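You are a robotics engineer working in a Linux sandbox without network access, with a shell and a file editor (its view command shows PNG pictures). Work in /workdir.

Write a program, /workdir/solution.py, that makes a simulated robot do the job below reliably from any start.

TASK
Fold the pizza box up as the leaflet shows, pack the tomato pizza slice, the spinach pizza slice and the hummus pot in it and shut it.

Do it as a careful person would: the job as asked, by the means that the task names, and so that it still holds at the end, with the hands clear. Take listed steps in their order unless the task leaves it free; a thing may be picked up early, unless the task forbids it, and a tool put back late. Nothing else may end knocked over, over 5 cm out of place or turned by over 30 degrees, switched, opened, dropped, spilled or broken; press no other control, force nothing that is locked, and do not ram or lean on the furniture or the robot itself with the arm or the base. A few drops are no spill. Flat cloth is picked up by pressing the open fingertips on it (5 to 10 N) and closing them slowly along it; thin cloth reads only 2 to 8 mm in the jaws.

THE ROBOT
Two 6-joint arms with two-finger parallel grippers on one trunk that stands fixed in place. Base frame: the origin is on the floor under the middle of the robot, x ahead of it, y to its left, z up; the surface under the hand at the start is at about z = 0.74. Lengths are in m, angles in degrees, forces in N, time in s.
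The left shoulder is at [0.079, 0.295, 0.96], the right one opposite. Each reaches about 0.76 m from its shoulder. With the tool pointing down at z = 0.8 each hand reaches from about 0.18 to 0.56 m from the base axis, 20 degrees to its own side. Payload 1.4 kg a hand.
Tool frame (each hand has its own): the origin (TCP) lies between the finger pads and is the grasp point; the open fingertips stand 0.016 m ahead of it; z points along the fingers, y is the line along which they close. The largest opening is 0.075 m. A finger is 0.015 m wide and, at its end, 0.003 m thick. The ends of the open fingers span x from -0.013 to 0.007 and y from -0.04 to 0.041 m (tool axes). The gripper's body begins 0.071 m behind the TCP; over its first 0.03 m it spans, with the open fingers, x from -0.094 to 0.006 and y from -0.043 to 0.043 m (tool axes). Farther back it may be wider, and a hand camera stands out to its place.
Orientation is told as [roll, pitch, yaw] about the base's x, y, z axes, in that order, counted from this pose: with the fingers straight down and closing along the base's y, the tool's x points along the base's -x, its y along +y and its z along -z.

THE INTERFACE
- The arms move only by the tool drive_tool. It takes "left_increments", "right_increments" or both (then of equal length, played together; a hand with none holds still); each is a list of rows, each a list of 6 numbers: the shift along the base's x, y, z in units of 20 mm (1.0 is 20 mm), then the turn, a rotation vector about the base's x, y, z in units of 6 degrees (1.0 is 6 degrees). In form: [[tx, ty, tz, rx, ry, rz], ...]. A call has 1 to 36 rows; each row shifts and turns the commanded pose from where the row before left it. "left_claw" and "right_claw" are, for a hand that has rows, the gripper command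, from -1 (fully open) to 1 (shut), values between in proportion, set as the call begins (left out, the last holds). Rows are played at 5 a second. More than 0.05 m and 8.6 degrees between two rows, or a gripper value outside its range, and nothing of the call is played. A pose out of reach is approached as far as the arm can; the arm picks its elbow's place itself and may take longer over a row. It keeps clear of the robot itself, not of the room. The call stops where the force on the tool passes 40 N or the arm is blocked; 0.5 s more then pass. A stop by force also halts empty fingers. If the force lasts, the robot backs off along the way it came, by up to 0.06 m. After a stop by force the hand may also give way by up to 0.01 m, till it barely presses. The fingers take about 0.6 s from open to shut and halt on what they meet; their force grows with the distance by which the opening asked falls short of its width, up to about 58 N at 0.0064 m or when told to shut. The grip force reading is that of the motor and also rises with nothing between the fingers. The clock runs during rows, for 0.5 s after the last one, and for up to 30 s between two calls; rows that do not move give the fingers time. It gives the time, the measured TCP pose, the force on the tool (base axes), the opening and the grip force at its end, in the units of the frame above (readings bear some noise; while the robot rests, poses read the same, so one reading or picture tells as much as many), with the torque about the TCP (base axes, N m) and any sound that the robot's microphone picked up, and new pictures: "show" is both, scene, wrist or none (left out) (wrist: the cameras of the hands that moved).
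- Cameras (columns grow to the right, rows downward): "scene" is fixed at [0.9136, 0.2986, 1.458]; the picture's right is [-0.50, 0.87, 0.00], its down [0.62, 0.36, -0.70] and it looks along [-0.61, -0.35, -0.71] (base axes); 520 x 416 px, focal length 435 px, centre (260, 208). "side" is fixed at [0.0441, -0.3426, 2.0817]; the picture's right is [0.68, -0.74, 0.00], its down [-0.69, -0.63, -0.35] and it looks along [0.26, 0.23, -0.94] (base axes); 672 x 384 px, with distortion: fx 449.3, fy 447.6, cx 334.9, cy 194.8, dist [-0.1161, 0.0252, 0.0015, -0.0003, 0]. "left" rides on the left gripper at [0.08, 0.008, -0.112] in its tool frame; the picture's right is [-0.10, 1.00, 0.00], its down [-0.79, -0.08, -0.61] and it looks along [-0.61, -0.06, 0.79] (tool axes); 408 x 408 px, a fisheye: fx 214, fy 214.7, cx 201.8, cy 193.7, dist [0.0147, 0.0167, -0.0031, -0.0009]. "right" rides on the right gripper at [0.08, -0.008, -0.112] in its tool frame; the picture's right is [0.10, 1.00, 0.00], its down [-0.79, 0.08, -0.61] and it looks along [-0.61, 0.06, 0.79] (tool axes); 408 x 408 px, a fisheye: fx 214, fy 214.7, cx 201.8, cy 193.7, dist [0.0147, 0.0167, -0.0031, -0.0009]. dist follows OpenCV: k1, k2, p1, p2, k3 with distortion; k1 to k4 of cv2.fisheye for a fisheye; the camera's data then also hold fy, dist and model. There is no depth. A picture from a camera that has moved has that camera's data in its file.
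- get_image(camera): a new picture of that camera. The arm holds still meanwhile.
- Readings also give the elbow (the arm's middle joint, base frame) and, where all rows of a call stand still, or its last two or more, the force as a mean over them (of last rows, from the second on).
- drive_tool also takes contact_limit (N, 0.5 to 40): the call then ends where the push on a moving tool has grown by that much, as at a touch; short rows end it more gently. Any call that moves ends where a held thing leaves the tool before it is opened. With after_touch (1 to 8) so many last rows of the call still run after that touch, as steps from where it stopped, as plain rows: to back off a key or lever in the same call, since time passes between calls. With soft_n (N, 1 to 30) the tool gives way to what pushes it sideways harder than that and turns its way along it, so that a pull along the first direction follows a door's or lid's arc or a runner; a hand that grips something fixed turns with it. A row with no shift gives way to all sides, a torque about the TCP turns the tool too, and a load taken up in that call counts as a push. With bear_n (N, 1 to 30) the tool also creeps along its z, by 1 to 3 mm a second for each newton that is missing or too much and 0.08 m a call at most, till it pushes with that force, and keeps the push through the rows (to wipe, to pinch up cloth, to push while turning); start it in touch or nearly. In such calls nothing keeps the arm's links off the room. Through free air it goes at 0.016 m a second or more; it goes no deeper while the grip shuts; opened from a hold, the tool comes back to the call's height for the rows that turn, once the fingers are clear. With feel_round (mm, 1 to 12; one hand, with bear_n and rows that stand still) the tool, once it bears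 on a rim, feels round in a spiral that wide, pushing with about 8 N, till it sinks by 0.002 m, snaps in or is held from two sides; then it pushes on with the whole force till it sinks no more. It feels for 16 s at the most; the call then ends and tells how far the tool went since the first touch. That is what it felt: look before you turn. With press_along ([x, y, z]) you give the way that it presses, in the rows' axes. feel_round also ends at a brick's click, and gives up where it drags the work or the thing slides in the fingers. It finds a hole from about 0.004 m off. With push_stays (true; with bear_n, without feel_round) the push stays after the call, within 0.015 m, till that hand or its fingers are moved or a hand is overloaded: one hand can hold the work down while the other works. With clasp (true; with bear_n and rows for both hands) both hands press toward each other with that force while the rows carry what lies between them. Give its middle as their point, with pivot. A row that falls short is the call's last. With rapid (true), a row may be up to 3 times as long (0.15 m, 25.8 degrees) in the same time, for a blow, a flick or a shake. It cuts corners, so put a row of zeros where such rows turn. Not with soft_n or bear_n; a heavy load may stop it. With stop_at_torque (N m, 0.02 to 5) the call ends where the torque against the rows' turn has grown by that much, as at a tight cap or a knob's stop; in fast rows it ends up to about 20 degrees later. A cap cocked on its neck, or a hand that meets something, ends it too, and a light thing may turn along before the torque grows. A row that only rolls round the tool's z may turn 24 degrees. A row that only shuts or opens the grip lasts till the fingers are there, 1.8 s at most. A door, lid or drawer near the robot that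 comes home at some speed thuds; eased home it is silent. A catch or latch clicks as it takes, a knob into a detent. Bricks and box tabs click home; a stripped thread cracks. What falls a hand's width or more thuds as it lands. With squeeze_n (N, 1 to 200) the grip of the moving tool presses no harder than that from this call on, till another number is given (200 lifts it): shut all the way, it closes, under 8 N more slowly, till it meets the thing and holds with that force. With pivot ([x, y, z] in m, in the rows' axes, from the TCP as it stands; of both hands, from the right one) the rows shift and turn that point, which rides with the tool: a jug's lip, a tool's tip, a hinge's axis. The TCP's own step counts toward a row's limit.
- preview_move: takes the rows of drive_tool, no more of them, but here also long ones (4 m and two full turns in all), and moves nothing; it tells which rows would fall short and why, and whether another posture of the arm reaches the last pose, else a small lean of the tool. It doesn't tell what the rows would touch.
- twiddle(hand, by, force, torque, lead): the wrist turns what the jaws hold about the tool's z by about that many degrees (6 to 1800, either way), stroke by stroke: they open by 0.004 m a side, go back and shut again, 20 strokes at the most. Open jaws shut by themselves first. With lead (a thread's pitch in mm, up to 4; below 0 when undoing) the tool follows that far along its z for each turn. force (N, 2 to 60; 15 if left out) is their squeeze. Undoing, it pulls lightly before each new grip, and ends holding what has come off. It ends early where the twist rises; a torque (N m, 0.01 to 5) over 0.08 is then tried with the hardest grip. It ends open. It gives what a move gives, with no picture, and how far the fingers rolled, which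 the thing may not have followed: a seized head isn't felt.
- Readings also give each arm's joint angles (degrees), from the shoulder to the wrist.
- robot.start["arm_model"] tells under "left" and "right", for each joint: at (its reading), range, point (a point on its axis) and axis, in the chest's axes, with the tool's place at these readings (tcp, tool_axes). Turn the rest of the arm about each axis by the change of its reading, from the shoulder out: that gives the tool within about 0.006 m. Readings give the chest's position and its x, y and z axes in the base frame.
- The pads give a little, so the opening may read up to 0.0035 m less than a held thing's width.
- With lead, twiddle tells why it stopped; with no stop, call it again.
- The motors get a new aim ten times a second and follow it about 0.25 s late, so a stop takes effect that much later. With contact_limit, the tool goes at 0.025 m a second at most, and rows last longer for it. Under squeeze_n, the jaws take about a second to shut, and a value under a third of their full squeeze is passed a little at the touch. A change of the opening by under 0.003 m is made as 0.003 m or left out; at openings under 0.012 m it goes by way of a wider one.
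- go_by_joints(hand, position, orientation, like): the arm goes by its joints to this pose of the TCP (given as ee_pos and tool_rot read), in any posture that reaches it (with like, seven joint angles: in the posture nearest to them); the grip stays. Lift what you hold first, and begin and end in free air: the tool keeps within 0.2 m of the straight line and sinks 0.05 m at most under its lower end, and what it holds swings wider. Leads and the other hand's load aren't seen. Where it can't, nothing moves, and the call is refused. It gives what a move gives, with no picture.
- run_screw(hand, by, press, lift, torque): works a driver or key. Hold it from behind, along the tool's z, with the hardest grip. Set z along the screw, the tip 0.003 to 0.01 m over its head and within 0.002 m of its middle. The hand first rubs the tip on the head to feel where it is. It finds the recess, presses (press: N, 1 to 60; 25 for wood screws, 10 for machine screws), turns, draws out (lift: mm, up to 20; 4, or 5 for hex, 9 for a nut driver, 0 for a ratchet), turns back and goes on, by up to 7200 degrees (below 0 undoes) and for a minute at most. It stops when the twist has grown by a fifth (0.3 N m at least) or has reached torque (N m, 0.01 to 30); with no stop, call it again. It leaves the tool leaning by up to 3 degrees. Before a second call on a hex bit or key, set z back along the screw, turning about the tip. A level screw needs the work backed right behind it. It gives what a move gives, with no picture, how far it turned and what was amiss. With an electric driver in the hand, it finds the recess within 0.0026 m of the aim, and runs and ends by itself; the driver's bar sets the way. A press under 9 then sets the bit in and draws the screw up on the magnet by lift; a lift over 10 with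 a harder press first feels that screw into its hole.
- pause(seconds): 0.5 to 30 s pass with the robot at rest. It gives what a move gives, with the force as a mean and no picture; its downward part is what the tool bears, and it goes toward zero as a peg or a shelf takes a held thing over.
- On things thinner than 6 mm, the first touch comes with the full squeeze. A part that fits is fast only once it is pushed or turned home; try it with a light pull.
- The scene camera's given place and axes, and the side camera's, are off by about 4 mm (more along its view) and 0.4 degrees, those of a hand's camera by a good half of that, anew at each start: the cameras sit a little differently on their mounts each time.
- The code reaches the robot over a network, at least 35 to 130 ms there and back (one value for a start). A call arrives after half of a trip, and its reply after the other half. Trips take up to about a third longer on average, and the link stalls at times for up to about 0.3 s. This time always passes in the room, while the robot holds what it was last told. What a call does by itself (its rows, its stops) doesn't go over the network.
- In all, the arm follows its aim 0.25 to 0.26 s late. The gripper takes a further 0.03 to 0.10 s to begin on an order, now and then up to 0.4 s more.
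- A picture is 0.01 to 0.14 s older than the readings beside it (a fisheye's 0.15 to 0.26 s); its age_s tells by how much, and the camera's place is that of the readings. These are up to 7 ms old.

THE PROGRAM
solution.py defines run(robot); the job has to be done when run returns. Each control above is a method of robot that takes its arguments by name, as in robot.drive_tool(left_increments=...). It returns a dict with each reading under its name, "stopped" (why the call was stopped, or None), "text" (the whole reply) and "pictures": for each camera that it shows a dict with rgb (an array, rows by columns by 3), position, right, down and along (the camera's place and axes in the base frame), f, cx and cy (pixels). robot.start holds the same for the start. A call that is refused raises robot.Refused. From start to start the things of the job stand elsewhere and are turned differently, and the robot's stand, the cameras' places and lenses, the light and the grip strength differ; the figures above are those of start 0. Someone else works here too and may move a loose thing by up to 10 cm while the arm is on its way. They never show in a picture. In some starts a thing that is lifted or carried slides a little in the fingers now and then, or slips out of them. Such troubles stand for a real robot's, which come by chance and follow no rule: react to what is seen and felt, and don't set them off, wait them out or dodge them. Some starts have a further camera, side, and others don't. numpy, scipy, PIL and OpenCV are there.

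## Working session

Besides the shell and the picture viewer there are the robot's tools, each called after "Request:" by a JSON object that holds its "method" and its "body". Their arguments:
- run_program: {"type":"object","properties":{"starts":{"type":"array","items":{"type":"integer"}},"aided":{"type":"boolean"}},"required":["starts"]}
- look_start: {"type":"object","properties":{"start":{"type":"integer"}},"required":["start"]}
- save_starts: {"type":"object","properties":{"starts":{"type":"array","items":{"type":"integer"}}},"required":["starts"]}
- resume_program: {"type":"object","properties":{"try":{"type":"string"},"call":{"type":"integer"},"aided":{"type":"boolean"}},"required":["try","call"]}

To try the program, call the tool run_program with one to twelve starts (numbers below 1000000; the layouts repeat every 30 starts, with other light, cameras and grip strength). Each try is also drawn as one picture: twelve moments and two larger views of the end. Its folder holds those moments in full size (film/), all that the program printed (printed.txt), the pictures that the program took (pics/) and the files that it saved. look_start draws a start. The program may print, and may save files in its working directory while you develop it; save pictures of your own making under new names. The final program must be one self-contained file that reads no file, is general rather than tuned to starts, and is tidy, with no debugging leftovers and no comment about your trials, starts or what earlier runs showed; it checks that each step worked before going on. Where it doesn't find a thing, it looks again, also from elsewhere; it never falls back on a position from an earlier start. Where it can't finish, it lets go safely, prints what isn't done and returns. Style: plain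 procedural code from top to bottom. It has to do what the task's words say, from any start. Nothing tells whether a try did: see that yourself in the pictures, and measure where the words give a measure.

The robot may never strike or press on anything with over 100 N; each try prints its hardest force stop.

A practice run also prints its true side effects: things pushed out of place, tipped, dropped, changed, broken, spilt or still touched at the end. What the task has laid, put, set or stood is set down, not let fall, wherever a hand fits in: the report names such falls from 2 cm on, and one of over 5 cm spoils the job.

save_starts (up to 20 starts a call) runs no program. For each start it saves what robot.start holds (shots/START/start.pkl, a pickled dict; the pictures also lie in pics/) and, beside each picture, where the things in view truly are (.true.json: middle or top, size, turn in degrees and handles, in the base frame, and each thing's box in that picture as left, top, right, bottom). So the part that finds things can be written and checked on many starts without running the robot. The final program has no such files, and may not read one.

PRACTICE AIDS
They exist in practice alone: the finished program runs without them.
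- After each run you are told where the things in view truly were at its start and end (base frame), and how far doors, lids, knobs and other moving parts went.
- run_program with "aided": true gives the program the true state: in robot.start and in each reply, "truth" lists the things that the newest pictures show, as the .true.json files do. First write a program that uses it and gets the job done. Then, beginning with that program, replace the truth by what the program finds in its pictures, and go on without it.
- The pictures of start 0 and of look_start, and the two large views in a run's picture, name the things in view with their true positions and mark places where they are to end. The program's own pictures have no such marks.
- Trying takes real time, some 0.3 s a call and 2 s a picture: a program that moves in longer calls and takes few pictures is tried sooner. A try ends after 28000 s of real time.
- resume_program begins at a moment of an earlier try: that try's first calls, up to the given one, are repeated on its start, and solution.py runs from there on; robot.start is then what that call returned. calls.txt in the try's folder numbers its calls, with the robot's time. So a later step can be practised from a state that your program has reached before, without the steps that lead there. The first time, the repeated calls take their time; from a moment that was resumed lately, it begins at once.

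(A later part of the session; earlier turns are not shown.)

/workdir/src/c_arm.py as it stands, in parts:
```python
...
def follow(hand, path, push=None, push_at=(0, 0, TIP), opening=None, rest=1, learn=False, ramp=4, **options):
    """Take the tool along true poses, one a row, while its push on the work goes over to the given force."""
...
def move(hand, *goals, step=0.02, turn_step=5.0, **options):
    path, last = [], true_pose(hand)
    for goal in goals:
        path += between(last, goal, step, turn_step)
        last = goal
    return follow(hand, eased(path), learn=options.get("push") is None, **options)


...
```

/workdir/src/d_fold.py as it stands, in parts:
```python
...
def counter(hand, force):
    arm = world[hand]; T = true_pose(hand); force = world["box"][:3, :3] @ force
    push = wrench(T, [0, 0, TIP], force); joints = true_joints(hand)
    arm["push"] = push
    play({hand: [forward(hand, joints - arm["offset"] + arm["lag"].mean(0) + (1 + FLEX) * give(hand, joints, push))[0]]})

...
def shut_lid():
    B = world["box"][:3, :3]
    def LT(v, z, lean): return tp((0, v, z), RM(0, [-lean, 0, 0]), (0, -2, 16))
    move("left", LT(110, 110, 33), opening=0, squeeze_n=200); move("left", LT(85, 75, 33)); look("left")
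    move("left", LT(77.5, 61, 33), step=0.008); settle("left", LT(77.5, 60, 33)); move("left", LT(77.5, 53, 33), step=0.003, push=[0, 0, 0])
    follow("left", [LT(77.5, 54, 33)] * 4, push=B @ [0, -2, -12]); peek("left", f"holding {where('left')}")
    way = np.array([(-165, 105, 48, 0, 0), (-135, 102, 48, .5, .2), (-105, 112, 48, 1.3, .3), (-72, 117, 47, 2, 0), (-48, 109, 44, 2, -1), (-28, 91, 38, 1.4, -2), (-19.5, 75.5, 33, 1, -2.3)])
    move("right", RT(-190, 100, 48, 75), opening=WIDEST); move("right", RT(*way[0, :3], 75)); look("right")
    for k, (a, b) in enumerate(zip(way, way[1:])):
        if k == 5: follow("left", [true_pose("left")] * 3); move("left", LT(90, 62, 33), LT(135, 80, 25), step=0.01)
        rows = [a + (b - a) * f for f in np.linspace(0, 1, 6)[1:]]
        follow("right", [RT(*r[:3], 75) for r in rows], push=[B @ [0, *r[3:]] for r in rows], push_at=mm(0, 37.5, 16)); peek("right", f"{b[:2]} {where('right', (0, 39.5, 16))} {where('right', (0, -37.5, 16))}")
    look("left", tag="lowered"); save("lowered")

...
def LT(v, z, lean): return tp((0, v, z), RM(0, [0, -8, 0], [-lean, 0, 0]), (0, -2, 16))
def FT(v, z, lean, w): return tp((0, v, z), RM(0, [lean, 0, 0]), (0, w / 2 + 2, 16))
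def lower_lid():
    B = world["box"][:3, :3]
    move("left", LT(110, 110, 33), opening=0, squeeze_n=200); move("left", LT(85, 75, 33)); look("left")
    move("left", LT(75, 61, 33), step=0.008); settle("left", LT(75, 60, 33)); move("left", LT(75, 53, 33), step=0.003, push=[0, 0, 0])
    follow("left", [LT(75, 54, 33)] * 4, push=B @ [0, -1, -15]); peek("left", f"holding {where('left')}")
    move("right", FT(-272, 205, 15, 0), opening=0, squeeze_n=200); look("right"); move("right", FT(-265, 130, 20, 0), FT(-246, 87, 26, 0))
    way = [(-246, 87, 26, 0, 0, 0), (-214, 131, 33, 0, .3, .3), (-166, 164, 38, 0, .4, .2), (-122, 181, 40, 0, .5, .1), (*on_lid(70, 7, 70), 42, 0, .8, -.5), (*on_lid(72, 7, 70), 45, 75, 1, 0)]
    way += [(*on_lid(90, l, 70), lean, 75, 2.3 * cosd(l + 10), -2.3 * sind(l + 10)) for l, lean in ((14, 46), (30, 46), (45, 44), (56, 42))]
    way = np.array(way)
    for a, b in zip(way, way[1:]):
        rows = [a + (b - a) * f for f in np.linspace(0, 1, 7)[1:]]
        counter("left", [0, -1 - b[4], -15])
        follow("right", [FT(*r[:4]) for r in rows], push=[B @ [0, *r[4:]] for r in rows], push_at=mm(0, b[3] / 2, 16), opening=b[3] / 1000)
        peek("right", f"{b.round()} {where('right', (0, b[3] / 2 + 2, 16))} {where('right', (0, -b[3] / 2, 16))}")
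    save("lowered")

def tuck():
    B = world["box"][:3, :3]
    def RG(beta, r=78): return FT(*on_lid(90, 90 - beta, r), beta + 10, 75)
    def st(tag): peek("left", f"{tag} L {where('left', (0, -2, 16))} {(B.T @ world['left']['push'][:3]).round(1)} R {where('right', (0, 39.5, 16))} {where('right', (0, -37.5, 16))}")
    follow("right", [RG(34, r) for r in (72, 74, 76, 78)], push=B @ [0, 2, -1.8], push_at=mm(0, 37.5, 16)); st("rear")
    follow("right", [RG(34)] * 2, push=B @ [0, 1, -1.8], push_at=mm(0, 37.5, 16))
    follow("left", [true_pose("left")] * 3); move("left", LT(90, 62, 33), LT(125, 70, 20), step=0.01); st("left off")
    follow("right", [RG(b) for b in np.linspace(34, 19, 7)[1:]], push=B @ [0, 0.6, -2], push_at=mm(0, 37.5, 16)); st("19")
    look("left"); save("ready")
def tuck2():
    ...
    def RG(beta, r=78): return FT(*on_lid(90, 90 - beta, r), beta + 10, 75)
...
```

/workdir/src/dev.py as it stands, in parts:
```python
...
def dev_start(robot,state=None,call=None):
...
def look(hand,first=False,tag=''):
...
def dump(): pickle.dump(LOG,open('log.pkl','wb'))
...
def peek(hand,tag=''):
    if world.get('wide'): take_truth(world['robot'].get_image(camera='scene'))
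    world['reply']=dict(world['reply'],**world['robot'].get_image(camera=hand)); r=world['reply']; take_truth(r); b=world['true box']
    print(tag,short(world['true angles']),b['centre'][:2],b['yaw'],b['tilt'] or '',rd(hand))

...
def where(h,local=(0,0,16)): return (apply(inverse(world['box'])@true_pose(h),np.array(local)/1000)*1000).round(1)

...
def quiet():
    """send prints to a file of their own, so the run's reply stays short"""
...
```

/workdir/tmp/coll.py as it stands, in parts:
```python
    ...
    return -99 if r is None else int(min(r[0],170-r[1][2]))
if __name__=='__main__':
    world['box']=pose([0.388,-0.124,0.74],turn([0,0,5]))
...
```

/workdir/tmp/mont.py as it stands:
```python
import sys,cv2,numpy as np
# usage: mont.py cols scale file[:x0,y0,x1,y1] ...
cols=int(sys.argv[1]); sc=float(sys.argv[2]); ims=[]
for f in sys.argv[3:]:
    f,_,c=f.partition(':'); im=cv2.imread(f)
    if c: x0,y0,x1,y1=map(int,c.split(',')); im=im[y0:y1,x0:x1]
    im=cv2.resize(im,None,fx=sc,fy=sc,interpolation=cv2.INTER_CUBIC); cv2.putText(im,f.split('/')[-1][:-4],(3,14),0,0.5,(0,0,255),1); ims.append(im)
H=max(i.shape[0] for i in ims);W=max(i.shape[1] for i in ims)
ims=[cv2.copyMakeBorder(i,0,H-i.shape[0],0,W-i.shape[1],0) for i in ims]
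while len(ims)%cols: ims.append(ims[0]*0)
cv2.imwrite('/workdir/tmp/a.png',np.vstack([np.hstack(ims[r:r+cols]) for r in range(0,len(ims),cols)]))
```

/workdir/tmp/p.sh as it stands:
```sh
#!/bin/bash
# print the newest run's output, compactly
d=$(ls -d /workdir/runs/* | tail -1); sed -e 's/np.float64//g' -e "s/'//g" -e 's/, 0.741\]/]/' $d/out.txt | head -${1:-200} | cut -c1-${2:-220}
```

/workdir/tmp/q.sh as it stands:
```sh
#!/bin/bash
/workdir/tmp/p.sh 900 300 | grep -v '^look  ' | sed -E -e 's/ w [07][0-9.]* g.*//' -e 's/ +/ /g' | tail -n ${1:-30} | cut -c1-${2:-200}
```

```bash
cd /workdir && tmp/q.sh 40 220
```

```text
holding [-0.4 75.6 50.8] {} [0.38, -0.045] -172.0 
[-214. 131. 33. 0. 0. 0.] [ 1. -214.3 130.6] [ 1. -216. 129.5] {} [0.38, -0.044] -172.0 
[-166. 164. 38. 0. 0. 0.] [ -2.8 -164.9 161.7] [ -2.8 -166.5 160.4] {back: 57, lid: 5} [0.38, -0.044] -172.0 
[-122. 181. 40. 0. 0. 0.] [ -0.5 -121.2 179.3] [ -0.5 -122.7 178.1] {nbe: 88, back: 70, lid: 6} [0.38, -0.044] -172.0 1
[-115. 116. 42. 0. 1. -0.] [ -1.4 -115.2 113.8] [ -1.4 -116.7 112.4] {back: 67} [0.38, -0.044] -172.0 
[-111. 117. 45. 75. 1. 0.] [ 1. -109.6 119.1] [ 1.2 -163.6 64.2] {nbe: 86, back: 47, lid: 4} [0.36, 0.029] -169.0 
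[-66. 119. 46. 75. 2. -1.] [ -2.4 -62.8 115.5] [ -2.5 -116.2 60.1] {nbe: 87, back: 58, lid: 5} [0.36, 0.029] -169.0 
[-48. 112. 46. 75. 2. -1.] [ -1.8 -45.1 109.9] [ -1.5 -98.6 54.4] {back: 66} [0.36, 0.029] -169.0 
[-33. 101. 44. 75. 1. -2.] [ -1.5 -34.9 95.1] [ -1.2 -91. 42.5] {back: 68, fbe: 88} [0.36, 0.029] -169.0 
[-24. 91. 42. 75. 1. -2.] [ -0.7 -27.5 84.2] [ -0.5 -86.1 34.3] {nbe: 88, back: 71} [0.36, 0.029] -169.0 
saved lowered at call 755
rear L [-28.3 111.4 4.4] [ 0. -1.9 -15. ] R [ -0.7 -20.4 87. ] [ 0.2 -77.7 35.5] {back: 76} [0.36, 0.029] -169.0 
left off L [ 0.8 124.7 71.8] [0. 0. 0.] R [ 1.4 -21.2 91.5] [ 1.5 -78.1 39.6] {nbe: 87, back: 58} [0.355, 0.052] -169.0 3
19 L [ 0.5 124.6 72. ] [0. 0. 0.] R [-0.2 -9.9 70.3] [ -0.2 -78. 34.3] {back: 63} [0.351, 0.069] -168.0 
saved ready at call 767
[103. 68. 19. 0. 0.] e 7.2 L [ 0.3 104.2 65.5] [0. 0. 0.] R [ -5.2 -14.2 71.3] [ -4.8 -82.6 35.9] {nbe: 90, back: 90, fbe: 90, lid: 9} [0.33, 0.128] -168.0 
[92. 68. 19. 1.5 0. ] e 1.2 L [ 3.2 87.3 68.3] [ 0. -1.5 -0. ] R [ -5.3 -14.1 71.5] [ -5. -82.5 36.2] {} [0.33, 0.128] -168.0 
[82. 70. 19. 3. 0.3] e -4.9 L [ 3.5 72.4 74.4] [ 0. -3.1 -0. ] R [ -6.4 -12.9 72.8] [ -6.1 -81. 36.9] {lid: 8} [0.329, 0.129] -169.0 1
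[74. 72. 19. 4.5 0.6] e -12.5 L [ 3.6 59. 79.1] [ 0. -4.1 0. ] R [ -7.9 -10.7 74.3] [ -7.6 -78.5 37.8] {} [0.328, 0.131] -169.0 1
[68. 73. 19. 5.5 0.7] e -14.0 L [ 1.7 51.9 79.4] [ 0. -3.9 -0. ] R [ -7.8 -10.3 74.6] [ -7.8 -78.1 38. ] {} [0.328, 0.131] -170.0 1
[68. 73. 19. 5.5 0.7] e -15.4 L [ 5.2 50.7 83.5] [ 0. -3.5 -0. ] R [ -7.8 -10.1 74.9] [ -7.7 -77.8 38.1] {} [0.329, 0.131] -170.0 1
[69. 64. 15.5 5.5 0.7] e -16.5 L [ 4.1 52.2 71.2] [ 0. -3.5 -0. ] R [-14.3 -7. 70.8] [-14.2 -76.5 37.7] {} [0.325, 0.135] -172.0 
[70. 57. 12.5 5.5 0.7] e -15.9 L [ 3.6 53.6 64.5] [ 0. -3.5 -0. ] R [-14. -6.1 70.8] [-13.9 -77. 40.5] {lid: 10} [0.325, 0.135] -172.0 
[70. 57. 9. 4. 1.5] e -9.9 L [ 4.7 56.2 62.9] [ 0. -2. -0.] R [-8.2 -8.6 60.8] [ -8.3 -81.8 37. ] {lid: 5} [0.325, 0.136] -172.0 
[85. 62. 8. 0. 2.] e 6.7 L [-1.2 83.8 64.2] [0. 0. 0.] R [ -3.5 -12.3 51.3] [ -4. -86.5 30.7] {back: 89, lid: 7} [0.325, 0.136] -172.0 
saved tucked at call 797
press 5 L [ -0.6 110.4 112.3] [0. 0. 0.] R [ 0.3 -13.7 52. ] [ 0. -88.9 35.3] {} [0.326, 0.135] -172.0 1
press 7 L [ -0.2 110.4 112.6] [0. 0. 0.] R [ -3.3 -16.8 37.9] [ -3.6 -93. 26.4] {back: 90, lid: 10} [0.325, 0.136] -172.0 
press 8 L [ -0.1 110.3 112.6] [0. 0. 0.] R [ -1.7 -18.2 38.9] [ -1.9 -94.7 30.1] {} [0.324, 0.136] -172.0 1
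off L [ 0.8 110.4 113.3] [0. 0. 0.] R [ 0.2 -6.3 136.6] [ -0. -82.3 124.2] {nbe: 88, back: 65, fbe: 88, lid: 6} [0.326, 0.133] -171.0 27
later L [ 0.8 110.4 113.3] [0. 0. 0.] R [ 0.2 -6.3 136.6] [ -0. -82.3 124.2] {} [0.326, 0.133] -171.0 28
```

```bash
cd /workdir && python3 - <<'E'
s=open('src/d_fold.py').read()
a=s.index('    move("left", LT(110, 110, 33), opening=0, squeeze_n=200); move("left", LT(85, 75, 33)); look("left")\n    move("left", LT(75, 61')
b=s.index('    move("right", FT(-272, 205')
s=s[:a]+'''    move("left", LT(125, 110, 33), opening=0, squeeze_n=200); move("left", LT(110, 55, 33)); look("left")
    move("left", LT(92, 38, 33), LT(83.5, 38, 33), step=0.006); counter("left", [0, -0.5, 0]); peek("left", f"holding {where('left')}")
'''+s[b:]
s=s.replace('counter("left", [0, -1 - b[4], -15])','follow("left", [LT(83.5, 38, 33)], push=B @ [0, -0.3 - 0.5 * b[4], 0], rest=0)')
s=s.replace('''    follow("right", [RG(34, r) for r in (72, 74, 76, 78)], push=B @ [0, 2, -1.8]''','''    follow("right", [RG(34, r) for r in (72, 74, 76, 78)], push=B @ [0, 1.5, -1.8]''')
s=s.replace('''move("left", LT(90, 62, 33), LT(125, 70, 20), step=0.01)''','''move("left", LT(100, 40, 33), LT(125, 70, 20), step=0.01)''')
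open('src/d_fold.py','w').write(s)
E
cat > solution.py <<'E'
import sys; sys.path.insert(0,'/workdir/src')
from d_fold import *
print=quiet()
def run(robot):
    dev_start(robot,'/workdir/runs/062_start28/raised.pkl'); world['strict']=True; world['wide']=True
    lower_lid(); tuck(); tuck2()
    dump()
E
```

```text
(no output)
```

Request:
{"method": "resume_program", "body": {"try": "062_start28", "call": 708, "aided": true}}

```text
start 28: the program ran to its end; ended at 1086 s after 105 calls; force stops 0; side effects: none; picture: runs/065_start28/film.png
truly, at the start (base frame, m): pizza box middle [0.387, -0.124, 0.741], turned -176.0 degrees; tomato pizza slice middle [0.326, 0.181, 0.748], turned -153.0 degrees; pizza box inside top [0.387, -0.126, 0.743], turned -176.0 degrees; spinach pizza slice middle [0.573, 0.091, 0.748], turned 11.0 degrees; hummus pot middle [0.711, 0.115, 0.75], turned -168.0 degrees; pizza box right side middle [0.271, -0.133, 0.741], turned to 0.0 degrees (shut 90.0, open 0.0); burner body middle [0.463, 0.58, 0.788], turned -90.0 degrees; pizza box right front ear middle [0.263, -0.026, 0.741], turned to -0.0 degrees (shut 90.0, open 0.0); small flame crown middle [0.298, 0.412, 0.75], turned -90.0 degrees; pizza box front wall middle [0.379, -0.018, 0.741], turned to -0.0 degrees (shut 90.0, open 0.0); pizza box wall top middle [0.377, 0.01, 0.741], turned to -0.0 degrees (shut 90.0, open 0.0); pizza box right back ear middle [0.28, -0.238, 0.741], turned to 0.0 degrees (shut 90.0, open 0.0); pizza box back wall middle [0.395, -0.23, 0.741], turned to -0.0 degrees (shut 90.0, open 0.0); pizza box inner wall middle [0.375, 0.037, 0.741], turned to 0.0 degrees (shut 90.0, open 0.0); enamel ring middle [0.408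, 0.377, 0.747], turned -90.0 degrees; small enamel disc middle [0.298, 0.34, 0.747], turned -90.0 degrees
truly, at the end (base frame, m): pizza box middle [0.382, -0.026, 0.741], turned -170.0 degrees; tomato pizza slice middle [0.326, 0.181, 0.748], turned -153.0 degrees; pizza box inside top [0.382, -0.027, 0.743], turned -170.0 degrees; spinach pizza slice middle [0.573, 0.091, 0.748], turned 11.0 degrees; hummus pot middle [0.711, 0.115, 0.75], turned -168.0 degrees; pizza box wall top middle [0.369, 0.052, 0.79], turned to 91.3 degrees (shut 90.0, open 0.0); pizza box front wall middle [0.368, 0.055, 0.766], turned to 89.4 degrees (shut 90.0, open 0.0); pizza box inner wall middle [0.369, 0.048, 0.766], turned to 87.8 degrees (shut 90.0, open 0.0); pizza box lid flap middle [0.37, 0.043, 0.764], turned to 84.9 degrees (shut 90.0, open 0.0); pizza box lid middle [0.383, -0.033, 0.787], turned to 94.8 degrees (shut 90.0, open 0.0); pizza box right front ear middle [0.307, 0.041, 0.766], turned to 89.6 degrees (shut 90.0, open 0.0); pizza box back wall middle [0.396, -0.107, 0.766], turned to 87.6 degrees (shut 90.0, open 0.0); pizza box right back ear middle [0.332, -0.114, 0.766], turned to 89.5 degrees (shut 90.0, open 0.0); pizza box left back ear middle [0.459, -0.092, 0.766], turned to 89.5 degrees (shut 90.0, open 0.0); pizza box right lid wing middle [0.301, -0.044, 0.769], turned to 102.7 degrees (shut 90.0, open 0.0); pizza box left lid wing middle [0.466, -0.016, 0.768], turned to 97.2 degrees (shut 90.0, open 0.0)
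truly, parts that move: pizza box right side turns from 90 (shut) to 0 (open) degrees: 0 at the start, 0 to 89.7 on the way, 89.7 at the end; pizza box right front ear turns from 90 (shut) to 0 (open) degrees: -0 at the start, -0 to 89.6 on the way, 89.6 at the end; pizza box front wall turns from 90 (shut) to 0 (open) degrees: -0 at the start, -0 to 89.4 on the way, 89.4 at the end; pizza box wall top turns from 90 (shut) to 0 (open) degrees: -0 at the start, -0 to 91.4 on the way, 91.3 at the end; pizza box right back ear turns from 90 (shut) to 0 (open) degrees: 0 at the start, 0 to 90.1 on the way, 89.5 at the end; pizza box back wall turns from 90 (shut) to 0 (open) degrees: -0 at the start, -0 to 90.5 on the way, 87.6 at the end; pizza box inner wall turns from 90 (shut) to 0 (open) degrees: 0 at the start, 0 to 87.8 on the way, 87.8 at the end; pizza box lid flap turns from 90 (shut) to 0 (open) degrees: 44.8 at the start, 44.7 to 120.3 on the way, 84.9 at the end
```

```bash
cd /workdir && tmp/q.sh 40 220
```

```text
holding [-1.4 87.4 34.7] {back: 39} [0.381, -0.047] -172.0 
[-214. 131. 33. 0. 0. 0.] [ 0.8 -213. 131. ] [ 0.8 -214.7 129.9] {back: 45} [0.383, -0.053] -172.0 
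[-166. 164. 38. 0. 0. 0.] [ -0.5 -164.9 162.9] [ -0.5 -166.5 161.7] {nbe: 87, back: 59, lid: 5} [0.383, -0.052] -172.0 
[-122. 181. 40. 0. 0. 0.] [ 0.7 -121.9 178.9] [ 0.7 -123.5 177.7] {nbe: 88, back: 72, lid: 7} [0.383, -0.052] -172.0 1
[-115. 116. 42. 0. 1. -0.] [ -1.6 -115.8 114.5] [ -1.6 -117.3 113.1] {back: 70, fbe: 88} [0.384, -0.052] -172.0 
[-111. 117. 45. 75. 1. 0.] [ 0.5 -111.2 118. ] [ 0.6 -165.8 63.7] {back: 72} [0.384, -0.051] -171.0 1
[-66. 119. 46. 75. 2. -1.] [ -1. -65.6 116.1] [ -1.1 -119.4 61. ] {nbe: 90, back: 90, fbe: 90, lid: 15} [0.385, -0.052] -172.0 1
[-48. 112. 46. 75. 2. -1.] [ -0.2 -50.3 108.8] [ -0.2 -104.2 53.7] {lid: 29} [0.385, -0.052] -172.0 5
[-33. 101. 44. 75. 1. -2.] [ -0.3 -39.4 93.9] [ -0.4 -96.1 41.7] {lid: 45} [0.384, -0.047] -172.0 2
[-24. 91. 42. 75. 1. -2.] [ 0.2 -31. 85.3] [ 0.4 -89.7 35.4] {lid: 56} [0.384, -0.045] -172.0 
saved lowered at call 754
rear L [-2.5 88. 34. ] [-0. -0.8 -0. ] R [ 1.3 -22.2 89.4] [ 1.5 -79.3 37.8] {lid: 58} [0.384, -0.045] -172.0 
left off L [ -0.4 124.4 71.5] [0. 0. 0.] R [ -0.7 -19. 92.5] [ -0.5 -75. 39.6] {lid: 55} [0.382, -0.041] -172.0 
19 L [ -0.2 124.3 71.8] [0. 0. 0.] R [ 0.1 -8. 75.9] [ 0.2 -75.4 38.6] {lid: 72} [0.382, -0.038] -172.0 
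saved ready at call 766
[103. 68. 19. 0. 0.] e 6.6 L [ -2.7 107.3 63.7] [0. 0. 0.] R [ 0.9 -10.5 76.5] [ 1.5 -78.1 39.7] {lid: 71, flap: 50} [0.384, -0.031] -171.0 
[92. 68. 19. 1.5 0. ] e 14.1 L [ -2.8 103.9 60.1] [ 0. -1.5 0. ] R [ 0.8 -10.4 76.8] [ 1.5 -78. 39.9] {flap: 58} [0.384, -0.031] -171.0 
[82. 70. 19. 3. 0.3] e -0.2 L [-4. 86.9 64.4] [-0. -4.4 0. ] R [-0.3 -3.1 84.7] [ -0.2 -68.8 44.6] {lid: 63, flap: 100} [0.382, -0.021] -171.0 
[74. 72. 19. 4.5 0.6] e -7.1 L [-3.8 75.4 68.6] [-0. -5.9 0. ] R [-0.8 0.3 86.9] [ -0.7 -64.7 45.6] {lid: 60, flap: 120} [0.381, -0.016] -171.0 
[68. 73. 19. 5.5 0.7] e -1.2 L [-4.2 74.3 68.8] [-0. -6.2 0. ] R [-0.4 -0.7 87. ] [ -0.4 -65.7 45.8] {back: 89, lid: 61} [0.381, -0.016] -171.0 
[68. 73. 19. 5.5 0.7] e -1.3 L [-3.5 74.2 69.5] [-0. -6.1 0. ] R [-0.4 -0.7 87.1] [ -0.4 -65.7 45.9] {} [0.381, -0.016] -171.0 
[69. 64. 15.5 5.5 0.7] e 0.7 L [-3.8 74.1 63. ] [-0. -5.9 0. ] R [-0.3 -2.3 84.6] [ -0.6 -69.8 47.5] {back: 85, lid: 68, flap: 118} [0.381, -0.016] -171.0 
[70. 57. 12.5 5.5 0.7] e 3.2 L [-4.1 77.8 54.7] [-0. -6. 0.] R [ 0. -1. 81.2] [ -0.4 -70.4 47.9] {lid: 71, flap: 114} [0.381, -0.016] -171.0 
[70. 57. 9. 4. 1.5] e 0.9 L [-3.5 77.1 55. ] [-0. -4.8 0. ] R [ 1.6 1.5 82.2] [ 1.4 -69.4 52. ] {} [0.382, -0.017] -170.0 
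[85. 62. 8. 0. 2.] e 1.4 L [-4.5 90.4 60. ] [0. 0. 0.] R [ 1.8 -0.4 67.2] [ 1.4 -73.1 41.9] {back: 87, lid: 84, flap: 92} [0.382, -0.023] -170.0 
saved tucked at call 796
press 5 L [ -0.2 110.2 112.4] [0. 0. 0.] R [ 1.2 -1.6 57.1] [ 1.5 -75.8 36.4] {lid: 92, flap: 87} [0.382, -0.025] -170.0 
press 7 L [ 0.3 110.2 112.6] [0. 0. 0.] R [ 1.2 -1.3 53.7] [ 1.6 -76.4 36.7] {back: 88, lid: 95, flap: 85} [0.382, -0.026] -170.0 
press 8 L [ 0.6 110.1 112.9] [0. 0. 0.] R [ 1.4 -1.3 53.6] [ 1.6 -76.9 39. ] {} [0.382, -0.026] -170.0 
off L [ 0.9 109.9 113.6] [0. 0. 0.] R [ -0.2 -4. 140.6] [ -0. -79.8 127.2] {} [0.382, -0.026] -170.0 
later L [ 0.9 109.9 113.6] [0. 0. 0.] R [ -0.2 -4. 140.6] [ -0. -79.8 127.2] {} [0.382, -0.026] -170.0 
```

```bash
cd /workdir && ls runs/065_start28 runs/065_start28/pics | tail -12; python3 tmp/mont.py 2 1.3 $(ls runs/065_start28/pics/*scene.png | tail -1):100,80,420,330 $(ls runs/065_start28/pics/*left.png | tail -1):40,40,370,290
```

```text
883_scene.json
883_scene.png
884_left.json
884_left.png
887_scene.json
887_scene.png
888_left.json
888_left.png
890_scene.json
890_scene.png
891_left.json
891_left.png
```

View /workdir/tmp/a.png

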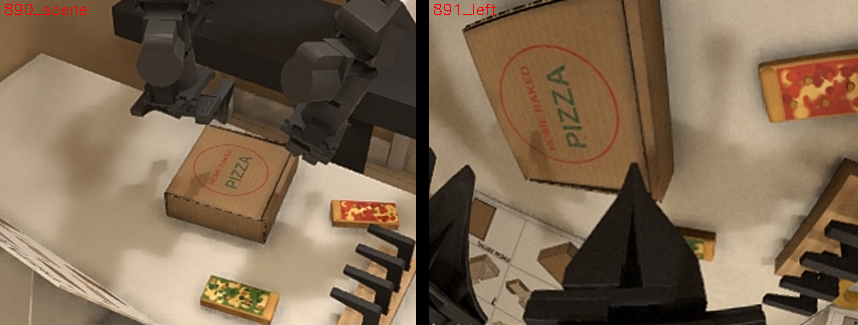

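```bash
cd /workdir && for r in 028 037 038 040 041 042 043 044 045 046 056; do echo "== $r"; sed -n '3,$p' runs/${r}_start28/solution.py | grep -v '^print\|^def run\|dump()' | cut -c1-260; done
```

```text
== 028
    dev_start(robot,'/workdir/runs/025_start28/b.pkl')
    first_lift('right','inner',0,0,42,L=47)
    first_lift('right','flap',0,0,42,L=40)
    first_lift('right','far wing',-220,90,42,L=40.6)
    first_lift('right','near wing',-220,90,42,L=40.6); save('lifted')
    move('right',tp((0,-100,120),RM(90,[28,0,0])))
    hold('left',10,50)
    sweep('right','near side',-35,RM(90,[28,0,0]),49,139)
    move('right',tp((0,-100,120),RM(90,[28,0,0])))
    unhold('left',40); hold('left',-50,50)
    sweep('right','far side',-35,RM(90,[28,0,0]),49,139); save('sides')
== 037
    dev_start(robot,'/workdir/runs/028_start28/lifted.pkl')
    ears=lambda a: np.interp(a,[133,142],[0,0.15])
    move('right',tp((-110,-100,110),RM(90,[28,0,0])))
    hold('left',10,50); sweep('right','near side',-35,RM(90,[28,0,0]),49,158,ears)
    unhold('left'); hold('left',-50,50); sweep('right','far side',-35,RM(90,[28,0,0]),49,158,ears); save('sides')
== 038
    dev_start(robot,'/workdir/runs/037_start28/sides.pkl')
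    move('right',tp((0,-130,120),RM(90,[28,0,0])))
    unhold('left',70); hold('left',55,172,RM(0,[-42,0,0]),press=16)
    move('right',tp((90,-120,110),RM(90)))
    ear('right','far','back',start=-10); ear('right','near','back',start=-15)
    ear('right','near','front',start=-25); ear('right','far','front',start=10)
    move('right',tp((-10,-35,110),RM(0,[17,0,0])))
    hold('right',-10,-35,RM(0,[17,0,0]),press=22)
    unhold('left',40); save('prefront')
    front(upto=5)
    ways('left',[(168,39.5,30,0,-2,0),(150,50,30,0,-2.5,0),(128,58,30,0,-3,0),(102,68,30,20,-3,-1),(80,72,33,35,-3.5,-2),(68,70,35,40,-5,-5),(58,62,35,40,-4,-7),(55,52,33,38,-3,-8),(56,44,22,33,-3,-8),(57,36,8,29,-2,-9),(59,27,0,26,-1,-10),(63,20,0,21,0,-10),(
    save('rolled')
    T = true_pose('left')
    follow('left', [T] * 4); follow('left', [T] * 4, opening=0.035, squeeze_n=200); peek('left',"opened")
    move('left', pose([0, 0, 0.07]) @ T); peek('left','up')
== 040
    dev_start(robot,'/workdir/runs/038_start28/prefront.pkl')
    front(upto=5)
    ways('left',[(168,39.5,30,0,-2,0),(152,56,30,0,-2.5,0),(130,70,30,0,-2.5,0),(105,79,30,0,-2.5,-.5),(85,81,30,0,-2.5,-1)],tol=6)
    follow('left',[FG(v,z,30,0) for v,z in((95,84),(110,88),(125,92),(140,96),(150,100))]); look('left',tag='scooped')
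    save('scooped')
    prebend()
    save('prebent')
== 041
    dev_start(robot,'/workdir/runs/040_start28/prebent.pkl')
    roll()
    save('rolled')
== 042
    dev_start(robot,'/workdir/runs/040_start28/prebent.pkl')
    roll()
    save('rolled')
== 043
    dev_start(robot,'/workdir/runs/042_start28/rolled.pkl')
    roll()
    save('rolled')
== 044
    dev_start(robot,'/workdir/runs/043_start28/straddled.pkl')
    hand='left'; u=-5
    def st(tag): peek(hand, f"{tag} {where(hand)} {sounds()}")
    T = tp((u, 76, where(hand)[2]), RM(0))
    for sq in (20,28,36,46,58):
        follow(hand, [T] * 6, opening=0, squeeze_n=sq, push=[0, 0, 0]); print(world['reply']['text'][-200:] if 'lick' in world['reply']['text'] else ''); st(f"closed {sq}")
        if world['reply']['left_opening']<0.0105: break
    follow(hand, [tp((u, 78, where(hand)[2]), RM(0))] * 5, opening=0, squeeze_n=15, push=[0, 0, -10]); st("pressed")
    T = true_pose(hand)
    follow(hand, [T] * 4); follow(hand, [T] * 4, opening=0.035, squeeze_n=200); st("opened")
    move(hand, pose([0, 0, 0.08]) @ T); look(hand, tag="rolled")
    save('rolled')
== 045
    dev_start(robot,'/workdir/runs/044_start28/rolled.pkl')
    hand='left'; u=-5
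    def st(tag): print([l for l in world['reply']['text'].split('\n') if not l.startswith(('left','right','chest','t:'))]); peek(hand, f"{tag} {where(hand)} {sounds()}")
    G=lambda z: tp((u,77.5,z),RM(0))
    move(hand,G(66),opening=0,squeeze_n=200); settle(hand,G(58)); st('above')
    move(hand,G(53),step=0.003,push=[0,0,0])
    for f in (5,10,15,20,25):
        follow(hand,[G(52)]*5,push=[0,0,-f]); st(f'press {f}')
    T = true_pose(hand)
    follow(hand, [T] * 4); st('eased')
    move(hand, pose([0, 0, 0.06]) @ T); look(hand, tag="rolled")
    print([ (t['name'],t) for t in world['reply']['truth'] if 'top' in t['name'] or 'inner' in t['name'] or 'tab' in t['name']])
    save('rolled')
== 046
    dev_start(robot,'/workdir/runs/045_start28/rolled.pkl')
    move('left',tp((-20,200,170),RM(0)))
    unhold('right',110)
    move('right',tp((60,-200,110),RM(90))); save('free')
    stroke('right','far wing',-220,90,40.6,150)
    save('wing1')
== 056
    dev_start(robot,'/workdir/runs/048_start28/dragged.pkl'); world['strict']=True
    L=RM(0,[0,-8,0],[-20,0,0]); R=RM(90,[12,0,0])
    move('left',tp((0,130,170),RM(0)))
    first_lift('right','far wing',-220,90,42,L=40.6)
    first_lift('right','near wing',-220,90,42,L=40.6); save('lifted')
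    move('right',tp((90,-240,110),R))
    move('left',tp((0,-30,130),L))
    hold('left',0,-58,L,press=23); save('held')
    counter('left',[2.5,0,-23])
    sweep('right','far wing',-187,R,40.6,172); save('wing1')
    move('right',tp((-60,-240,100),R)); counter('left',[-2.5,0,-23])
    sweep('right','near wing',-187,R,40.6,172); save('wing2')
    move('right',tp((0,-290,100),RM(0))); counter('left',[0,-2,-23])
    sweep('right','flap',0,RM(0),40.3,100); save('flap')
```

```bash
cd /workdir && for r in 040 041 042 043 044 045; do echo "== $r"; sed -e 's/np.float64//g' -e "s/'//g" -e 's/ +/ /g' runs/${r}_start28/out.txt | grep -v '^look  ' | sed -E -e 's/ \[0\.3[0-9]*, -0\.1[0-9]*\] -17[0-9]\.0//' -e 's/ g [0-9.]+ F.*//' -e 's/ +/ /g' | cut -c1-150; done
```

```text
== 040
down [ -6.5 196.4 3.3] {} w 0.0
aim [183. 3.] at [ -5.8 186.2 3.2] F [ 0. -1.7 -0.6] {} w 0.0
aim [179. 15.] at [ -5.3 184.5 11.3] F [-0.1 -2.7 -0.4] {top: 1, inner: 15} w 0.0
aim [174. 29.] at [ -5.6 178.7 27.2] F [-0.1 -3.9 -0.7] {front: 3, top: 6, inner: 24} w 0.0
aim [168. 39.5] at [ -5.3 170.6 39.1] F [-0.1 -4.6 -1. ] {front: 5, top: 10, inner: 32} w 0.0
aim [152. 56.] at [ -4.9 156.5 55.1] F [-0. -2.5 0. ] {front: 12, top: 14, inner: 40} w 0.0
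aim [130. 70.] at [ -5.1 128.1 72.6] F [-0.1 -3.2 -0.4] {front: 35, inner: 43} w 0.0
aim [105. 79.] at [ -4.3 100.1 82.1] F [-0. -3.2 -1.2] {ns: 86, nfe: 86, front: 63, top: 9, inner: 35, fs: 82, ffe: 84} w 0.0
aim [85. 81.] at [-5.1 83.7 79.5] F [ 0. -2.7 -1.7] {nfe: 88, front: 79, top: 7, inner: 31, ffe: 87} w 0.0
look scooped left 140 / 164 corr [-2.3 0.2 -0.2] tips [[-8.3, 151.1, 101.1], [-8.3, 151.1, 101.1]] {nfe: 82, front: 38, top: 1, inner: 21, ffe: 78} [0
saved scooped at call 355
in [120.3 31.4] [ -4.7 121.4 30.9] {} w 36.0
clamped [ -4.3 116. 37. ] {front: 47, top: 9, inner: 5} w 2.6
bend at [ -4.5 112.9 39.6] err [ -0.5 12.6 -16.6] F [ 0.2 1.9 -4.9] {ns: 85, nfe: 84, front: 56, top: 11, fs: 80, ffe: 81} w 2.6
bend at [ -4.3 115.6 38. ] err [ -0.7 13.4 -24.3] F [ 0.4 1.5 -7.8] {nfe: 83, front: 48, top: 37, inner: 3, ffe: 79} w 2.9
bend at [ -4.3 133. 5.1] err [-0.7 -2.5 -1.2] F [ 0.3 0.1 -8.2] {front: 0, top: 102, inner: 0} w 2.6
back at [ -4. 132.8 18.2] err [-1. -5.6 1.1] F [-0.1 0. -0.8] {front: 12, top: 84, inner: 4} w 2.3
back at [ -4.2 124.7 34.4] err [-0.8 -5.6 -1.6] F [-0.2 -1.7 1. ] {front: 33, top: 60} w 2.3
open [ -6.3 114.6 33.4] {front: 24, top: 55, inner: 12} w 36.2
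look prebent left 59 / 108 corr [ 1.2 -1.1 -2. ] tips [[-5.1, 94.8, 100.5], [-5.5, 130.8, 103.9]] {front: 23, top: 53} [0.393, -0.13, 0.741] -172.0 0 
saved prebent at call 375
== 041
[[142.4 60. 30. 30. 0. 0. ]
 [130.4 60. 30. 30. -1. 0. ]
 [ 98.6 71.5 30. 40. -1.9 0.5]
 [ 63.1 65.6 30. 56. -1.9 -1.7]
 [ 45.5 50.2 30. 56. 0.4 -3.5]
 [ 48.1 35.9 24. 45. 2.5 -4.3]
 [ 54.7 26. 12. 34. 4.3 -3.5]
 [ 61.5 20.9 2. 25. 5.1 -2.1]]
aim [130.39 59.97] at [ -5.9 131.3 61. ] F [ 0. -1. 0.] {ns: 85, nfe: 82, front: 24, top: 57, nbe: 82, inner: 13, fs: 80, fbe: 82, ffe: 78, fw: 13, nw
aim [98.58 71.54] at [-3.5 92.9 76.5] F [ 0.1 -2.3 0.1] {front: 45, top: 67, inner: 16} w 40.3
aim [98.58 71.54] at [-1.7 94.6 76.4] F [ 0.1 -1.7 -0. ] {} w 40.3
aim [98.58 71.54] at [-4. 94. 75.6] F [-0.1 -1.6 -0.4] {front: 44, top: 68} w 40.3
aim [63.13 65.56] at [-3.6 64.4 64.1] F [-0.1 -1.1 -2.7] {nfe: 84, front: 55, top: 83, inner: 22, ffe: 91} w 56.3
aim [45.5 50.23] at [-3.2 50.1 50.2] F [-0.2 1.1 -4.3] {ns: 90, nfe: 95, front: 68, top: 85, inner: 27, fs: 90, ffe: 107} w 56.3
aim [48.11 35.9 ] at [-4. 53. 46.2] F [-0.3 2.3 -5.8] {nfe: 97, front: 72, top: 77, inner: 38, fs: 92, ffe: 109} w 46.7
aim [48.11 35.9 ] at [-4. 52.6 45.9] F [-0.2 0.7 -7.3] {} w 46.7
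aim [48.11 35.9 ] at [-3.9 52.5 45.8] F [-0.1 -0.8 -8.8] {nfe: 96} w 46.7
aim [54.65 26.02] at [-3.7 55.1 43. ] F [ 0. -0.5 -9.4] {nfe: 89, front: 81, top: 12, inner: 105} w 37.7
aim [54.65 26.02] at [-3.6 54.4 43.1] F [ 0. -1.8 -10.9] {} w 37.7
aim [54.65 26.02] at [-3.6 54.2 42.8] F [ 0.1 -3.1 -12.4] {} w 37.1
stuck
saved straddled at call 401
closed [-2. 69.2 44.1] {front: 86, top: 12, inner: 104} w 37.1
pressed [-2.1 70.3 43.5] {front: 87, inner: 106} w 34.2
opened [-2.3 73.1 44.7] {front: 82, top: 43, inner: 80, fs: 88, ffe: 89} w 35.4
look rolled left 50 / 77 corr [0.5 1.1 0.4] tips [[-1.9, 55.2, 123.5], [-1.6, 90.2, 122.4]] {nfe: 88, front: 50, top: 37, inner: 60, fs: 87, ffe: 84} 
saved rolled at call 410
== 042
beside [ -4.7 131. 12. ] {ns: 85, nfe: 82, front: 23, top: 53, nbe: 82, inner: 12, fs: 80, fbe: 82, ffe: 78, fw: 13, nw: 12, flap: 16} w 75.1
aim [116. 23. 40. 75.] [ -3.6 117.3 24.5] {front: 36} w 75.1
aim [106. 34. 40. 75.] [ -3.3 107.1 34.1] {nfe: 83, front: 52, ffe: 80} w 75.1
aim [95. 40. 40. 75.] [-3.7 95.3 40. ] {nfe: 87, front: 72, ffe: 85} w 75.1
aim [82. 42. 40. 75.] [-4.1 82.6 42.4] {nfe: 95, front: 91, top: 49, ffe: 100} w 75.1
aim [83. 42. 40. 50.] [-3.8 81.6 43.2] {nfe: 108, front: 92, top: 51, inner: 14, ffe: 101} w 50.2
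aim [83. 41. 20. 44.] [-3.9 81.3 42.3] {nfe: 104, top: 56, inner: 31, fs: 83} w 44.4
aim [83. 40. 2. 41.] [-3.4 80.6 50.9] {nfe: 102, top: 60, inner: 34, fs: 84} w 41.2
aim [83. 30. 0. 36.] [-2.8 79.9 49.8] {nfe: 101, top: 63, inner: 32, fs: 85} w 37.1
aim [83. 22. 0. 29.] [-2. 80.6 49.9] {ns: 86, top: 65} w 30.4
aim [83. 17. 0. 22.] [-2.1 81. 49.6] {top: 68, inner: 31, fs: 87} w 24.1
saved straddled at call 398
closed [-2.9 77.7 54.9] {ns: 89, nfe: 89, front: 86, top: 79, inner: 15, fs: 89, ffe: 89} w 0.0
pressed [-2.6 80.2 53.8] {front: 84, top: 81} w 0.0
opened [ -3.7 101.3 56.1] {front: 90, top: 75, inner: 17, ffe: 91} w 34.8
look rolled left 51 / 68 corr [0.4 0.9 0.8] tips [[-2.0, 65.1, 136.9], [-1.9, 100.2, 137.1]] {nfe: 87, front: 52, top: 54, inner: 15, fs: 87, ffe: 85}
saved rolled at call 407
== 043
beside [ -6. 117.6 31.7] {ns: 89, nfe: 87, front: 52, top: 54, nbe: 82, inner: 15, fs: 87, fbe: 82, ffe: 85, fw: 13, nw: 12, flap: 16} w 75.1
aim [103. 36. 40. 75.] [ -4.3 102.2 39.9] {nfe: 88, front: 65, ffe: 86} w 75.1
aim [97. 39. 40. 75.] [-4.3 91.9 43.3] {nfe: 89, front: 80, fs: 86, ffe: 88} w 75.1
aim [90. 42. 40. 75.] [-4.3 86.1 44.9] {front: 88, ffe: 90} w 75.1
aim [82. 42. 40. 75.] [-4.5 83.5 45.1] {nfe: 90, front: 90, top: 53, ffe: 93} w 75.1
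aim [83. 42. 40. 50.] [-4.5 83.2 44.6] {nfe: 94} w 50.2
aim [83. 41. 20. 44.] [-4.3 82.8 43.6] {top: 66, inner: 18, ffe: 95} w 44.7
aim [83. 40. 2. 41.] [-3.7 82.1 43.3] {top: 80, inner: 26, fs: 88} w 40.9
aim [83. 30. 0. 36.] [-3.9 82.8 26.6] {ns: 90, nfe: 93, top: 98, inner: 35, fs: 90, ffe: 93} w 36.2
aim [83. 22. 0. 29.] [-2.7 83.7 18. ] {nfe: 91, inner: 52, ffe: 91} w 29.3
aim [83. 17. 0. 22.] [-2.2 84.6 17.4] {nfe: 90, front: 89, top: 96, inner: 62, ffe: 90} w 22.9
saved straddled at call 430
closed [-2.9 86.4 18. ] {} w 22.3
pressed [-2.4 86.1 16.4] {top: 95, inner: 65} w 21.7
opened [-1.7 88.9 17.8] {front: 88, top: 92, inner: 56} w 35.4
look rolled left 31 / 58 corr [0. 0. 0.] tips [[-0.0, 58.1, 103.4], [-0.1, 93.5, 102.6]] {nfe: 88, front: 52, top: 56, inner: 37, fs: 87, ffe: 85} [0.
saved rolled at call 439
== 044

closed 20 [-2.9 74. 18.8] {ns: 90, nfe: 90, front: 89, top: 95, nbe: 82, inner: 65, fs: 90, fbe: 82, ffe: 90, fw: 13, nw: 12, flap: 16} w 22.0

closed 28 [-3.8 74.2 18.8] {top: 87, inner: 75} w 20.3

closed 36 [-3.9 79.2 19. ] {front: 90, top: 73, inner: 107, fs: 89} w 9.3
pressed [-3.7 80. 17.2] {} w 9.0
opened [-4.2 80.6 16.2] {top: 77, inner: 102} w 35.1
look rolled left 37 / 60 corr [0. 0. 0.] tips [[-3.1, 65.0, 97.7], [-3.1, 100.1, 98.0]] {} [0.393, -0.132, 0.741] -172.0 0 F [-0.7, 0.4, -2.4] g 0.0
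saved rolled at call 443
== 045
[]
above [-3.8 76.8 59.8] {ns: 90, nfe: 90, front: 90, top: 78, nbe: 82, inner: 101, fs: 89, fbe: 82, ffe: 90, fw: 13, nw: 12, flap: 16} w 0.0
[heard: click, click]
press 5 [-3.4 77.3 54.8] [heard: click, click] {top: 80, inner: 98} w 0.0
[]
press 10 [-3.4 77.7 53.7] {} w 0.0
[]
press 15 [-2.6 78.3 52.5] {top: 84, inner: 95} w 0.0
[]
press 20 [-3.5 77.9 51. ] {top: 90, inner: 90} w 0.0
[]
press 25 [-3.9 79. 48.2] {top: 94, inner: 85, fs: 90} w 0.0
[]
eased [-3.2 77.1 54.1] {} w 0.0
look rolled left 24 / 50 corr [0. 0. 0.] tips [[-3.5, 81.1, 106.0], [-3.5, 81.1, 106.0]] {} [0.393, -0.132, 0.741] -172.0 0 F [-9.7, 9.1, -1.1] g 42.8
[(pizza box wall top, {name: pizza box wall top, centre: [0.382, -0.054, 0.79], moves: turns, axis: [0.99, 0.14, 0.0], pivot: [0.382, -0.051, 0.79], n
saved rolled at call 464
```

```bash
cd /workdir && cat > tmp/logs.py <<'E'
import pickle,glob,sys
sys.path.insert(0,'/workdir/src')
from dev import *
def entries(runs):
    for r in runs:
        for f in glob.glob(f'/workdir/runs/{r:03d}_*/log.pkl'):
            for k,e in enumerate(pickle.load(open(f,'rb'))): yield r,k,e
if __name__=='__main__':
    ims=[]
    for r,k,e in entries(range(25,66)):
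        if e['tag']: print(r,k,e['hand'],e['tag'],end=' | ')
        if (r,e['tag']) in ((37,'swept'),(38,'ear'),(40,'scooped'),(40,'prebent'),(43,'rolled'),(56,'swept'),(62,'raised')) or (r==65 and e['hand']=='left'):
            im=e['view']['picture']['rgb'][:300,:,::-1].copy(); cv2.putText(im,f"{r} {k} {e['tag']}",(3,14),0,0.5,(0,0,255),1); ims.append(im)
    print(len(ims))
    ims=[ims[i] for i in (1,3,6,7,8,11,12,13,14)]
    cv2.imwrite('/workdir/tmp/a.png',np.vstack([np.hstack(ims[i:i+3]) for i in (0,3,6)]))
E
python3 tmp/logs.py
```

```text
25 3 left held | 25 5 right swept | 26 1 left held | 26 3 right swept | 26 5 right swept | 27 1 left held | 27 3 right swept | 27 5 left held | 27 7 right swept | 28 9 left held | 28 11 right swept | 28 13 left held | 28 15 right swept | 30 1 left held | 30 3 right ear | 30 5 right ear | 30 7 right ear | 30 9 right ear | 31 1 right held | 32 3 right held | 36 1 right held | 37 1 left held | 37 3 right swept | 37 5 left held | 37 7 right swept | 38 1 left held | 38 3 right ear | 38 5 right ear | 38 7 right ear | 38 9 right ear | 38 11 right held | 40 1 left scooped | 40 3 left prebent | 41 0 left rolled | 42 0 left rolled | 43 0 left rolled | 44 0 left rolled | 45 0 left rolled | 46 1 right stroked | 47 1 right stroked | 48 1 left dragged | 48 3 left held | 48 5 right swept | 48 7 right swept | 48 9 right swept | 49 1 left held | 49 3 right swept | 49 5 right swept | 49 7 right swept | 51 1 right swept | 51 3 right swept | 51 5 right swept | 52 1 left held | 52 3 right swept | 52 5 right swept | 52 7 right swept | 54 1 left held | 54 3 right swept | 54 5 right swept | 54 7 right swept | 56 5 left held | 56 7 right swept | 56 9 right swept | 56 11 right swept | 57 1 left held | 57 3 right raised | 59 1 left held | 59 3 right raised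 | 59 6 left lowered | 60 1 left held | 60 3 right raised | 61 1 left held | 61 3 right raised | 62 1 left held | 62 3 right raised | 15
```

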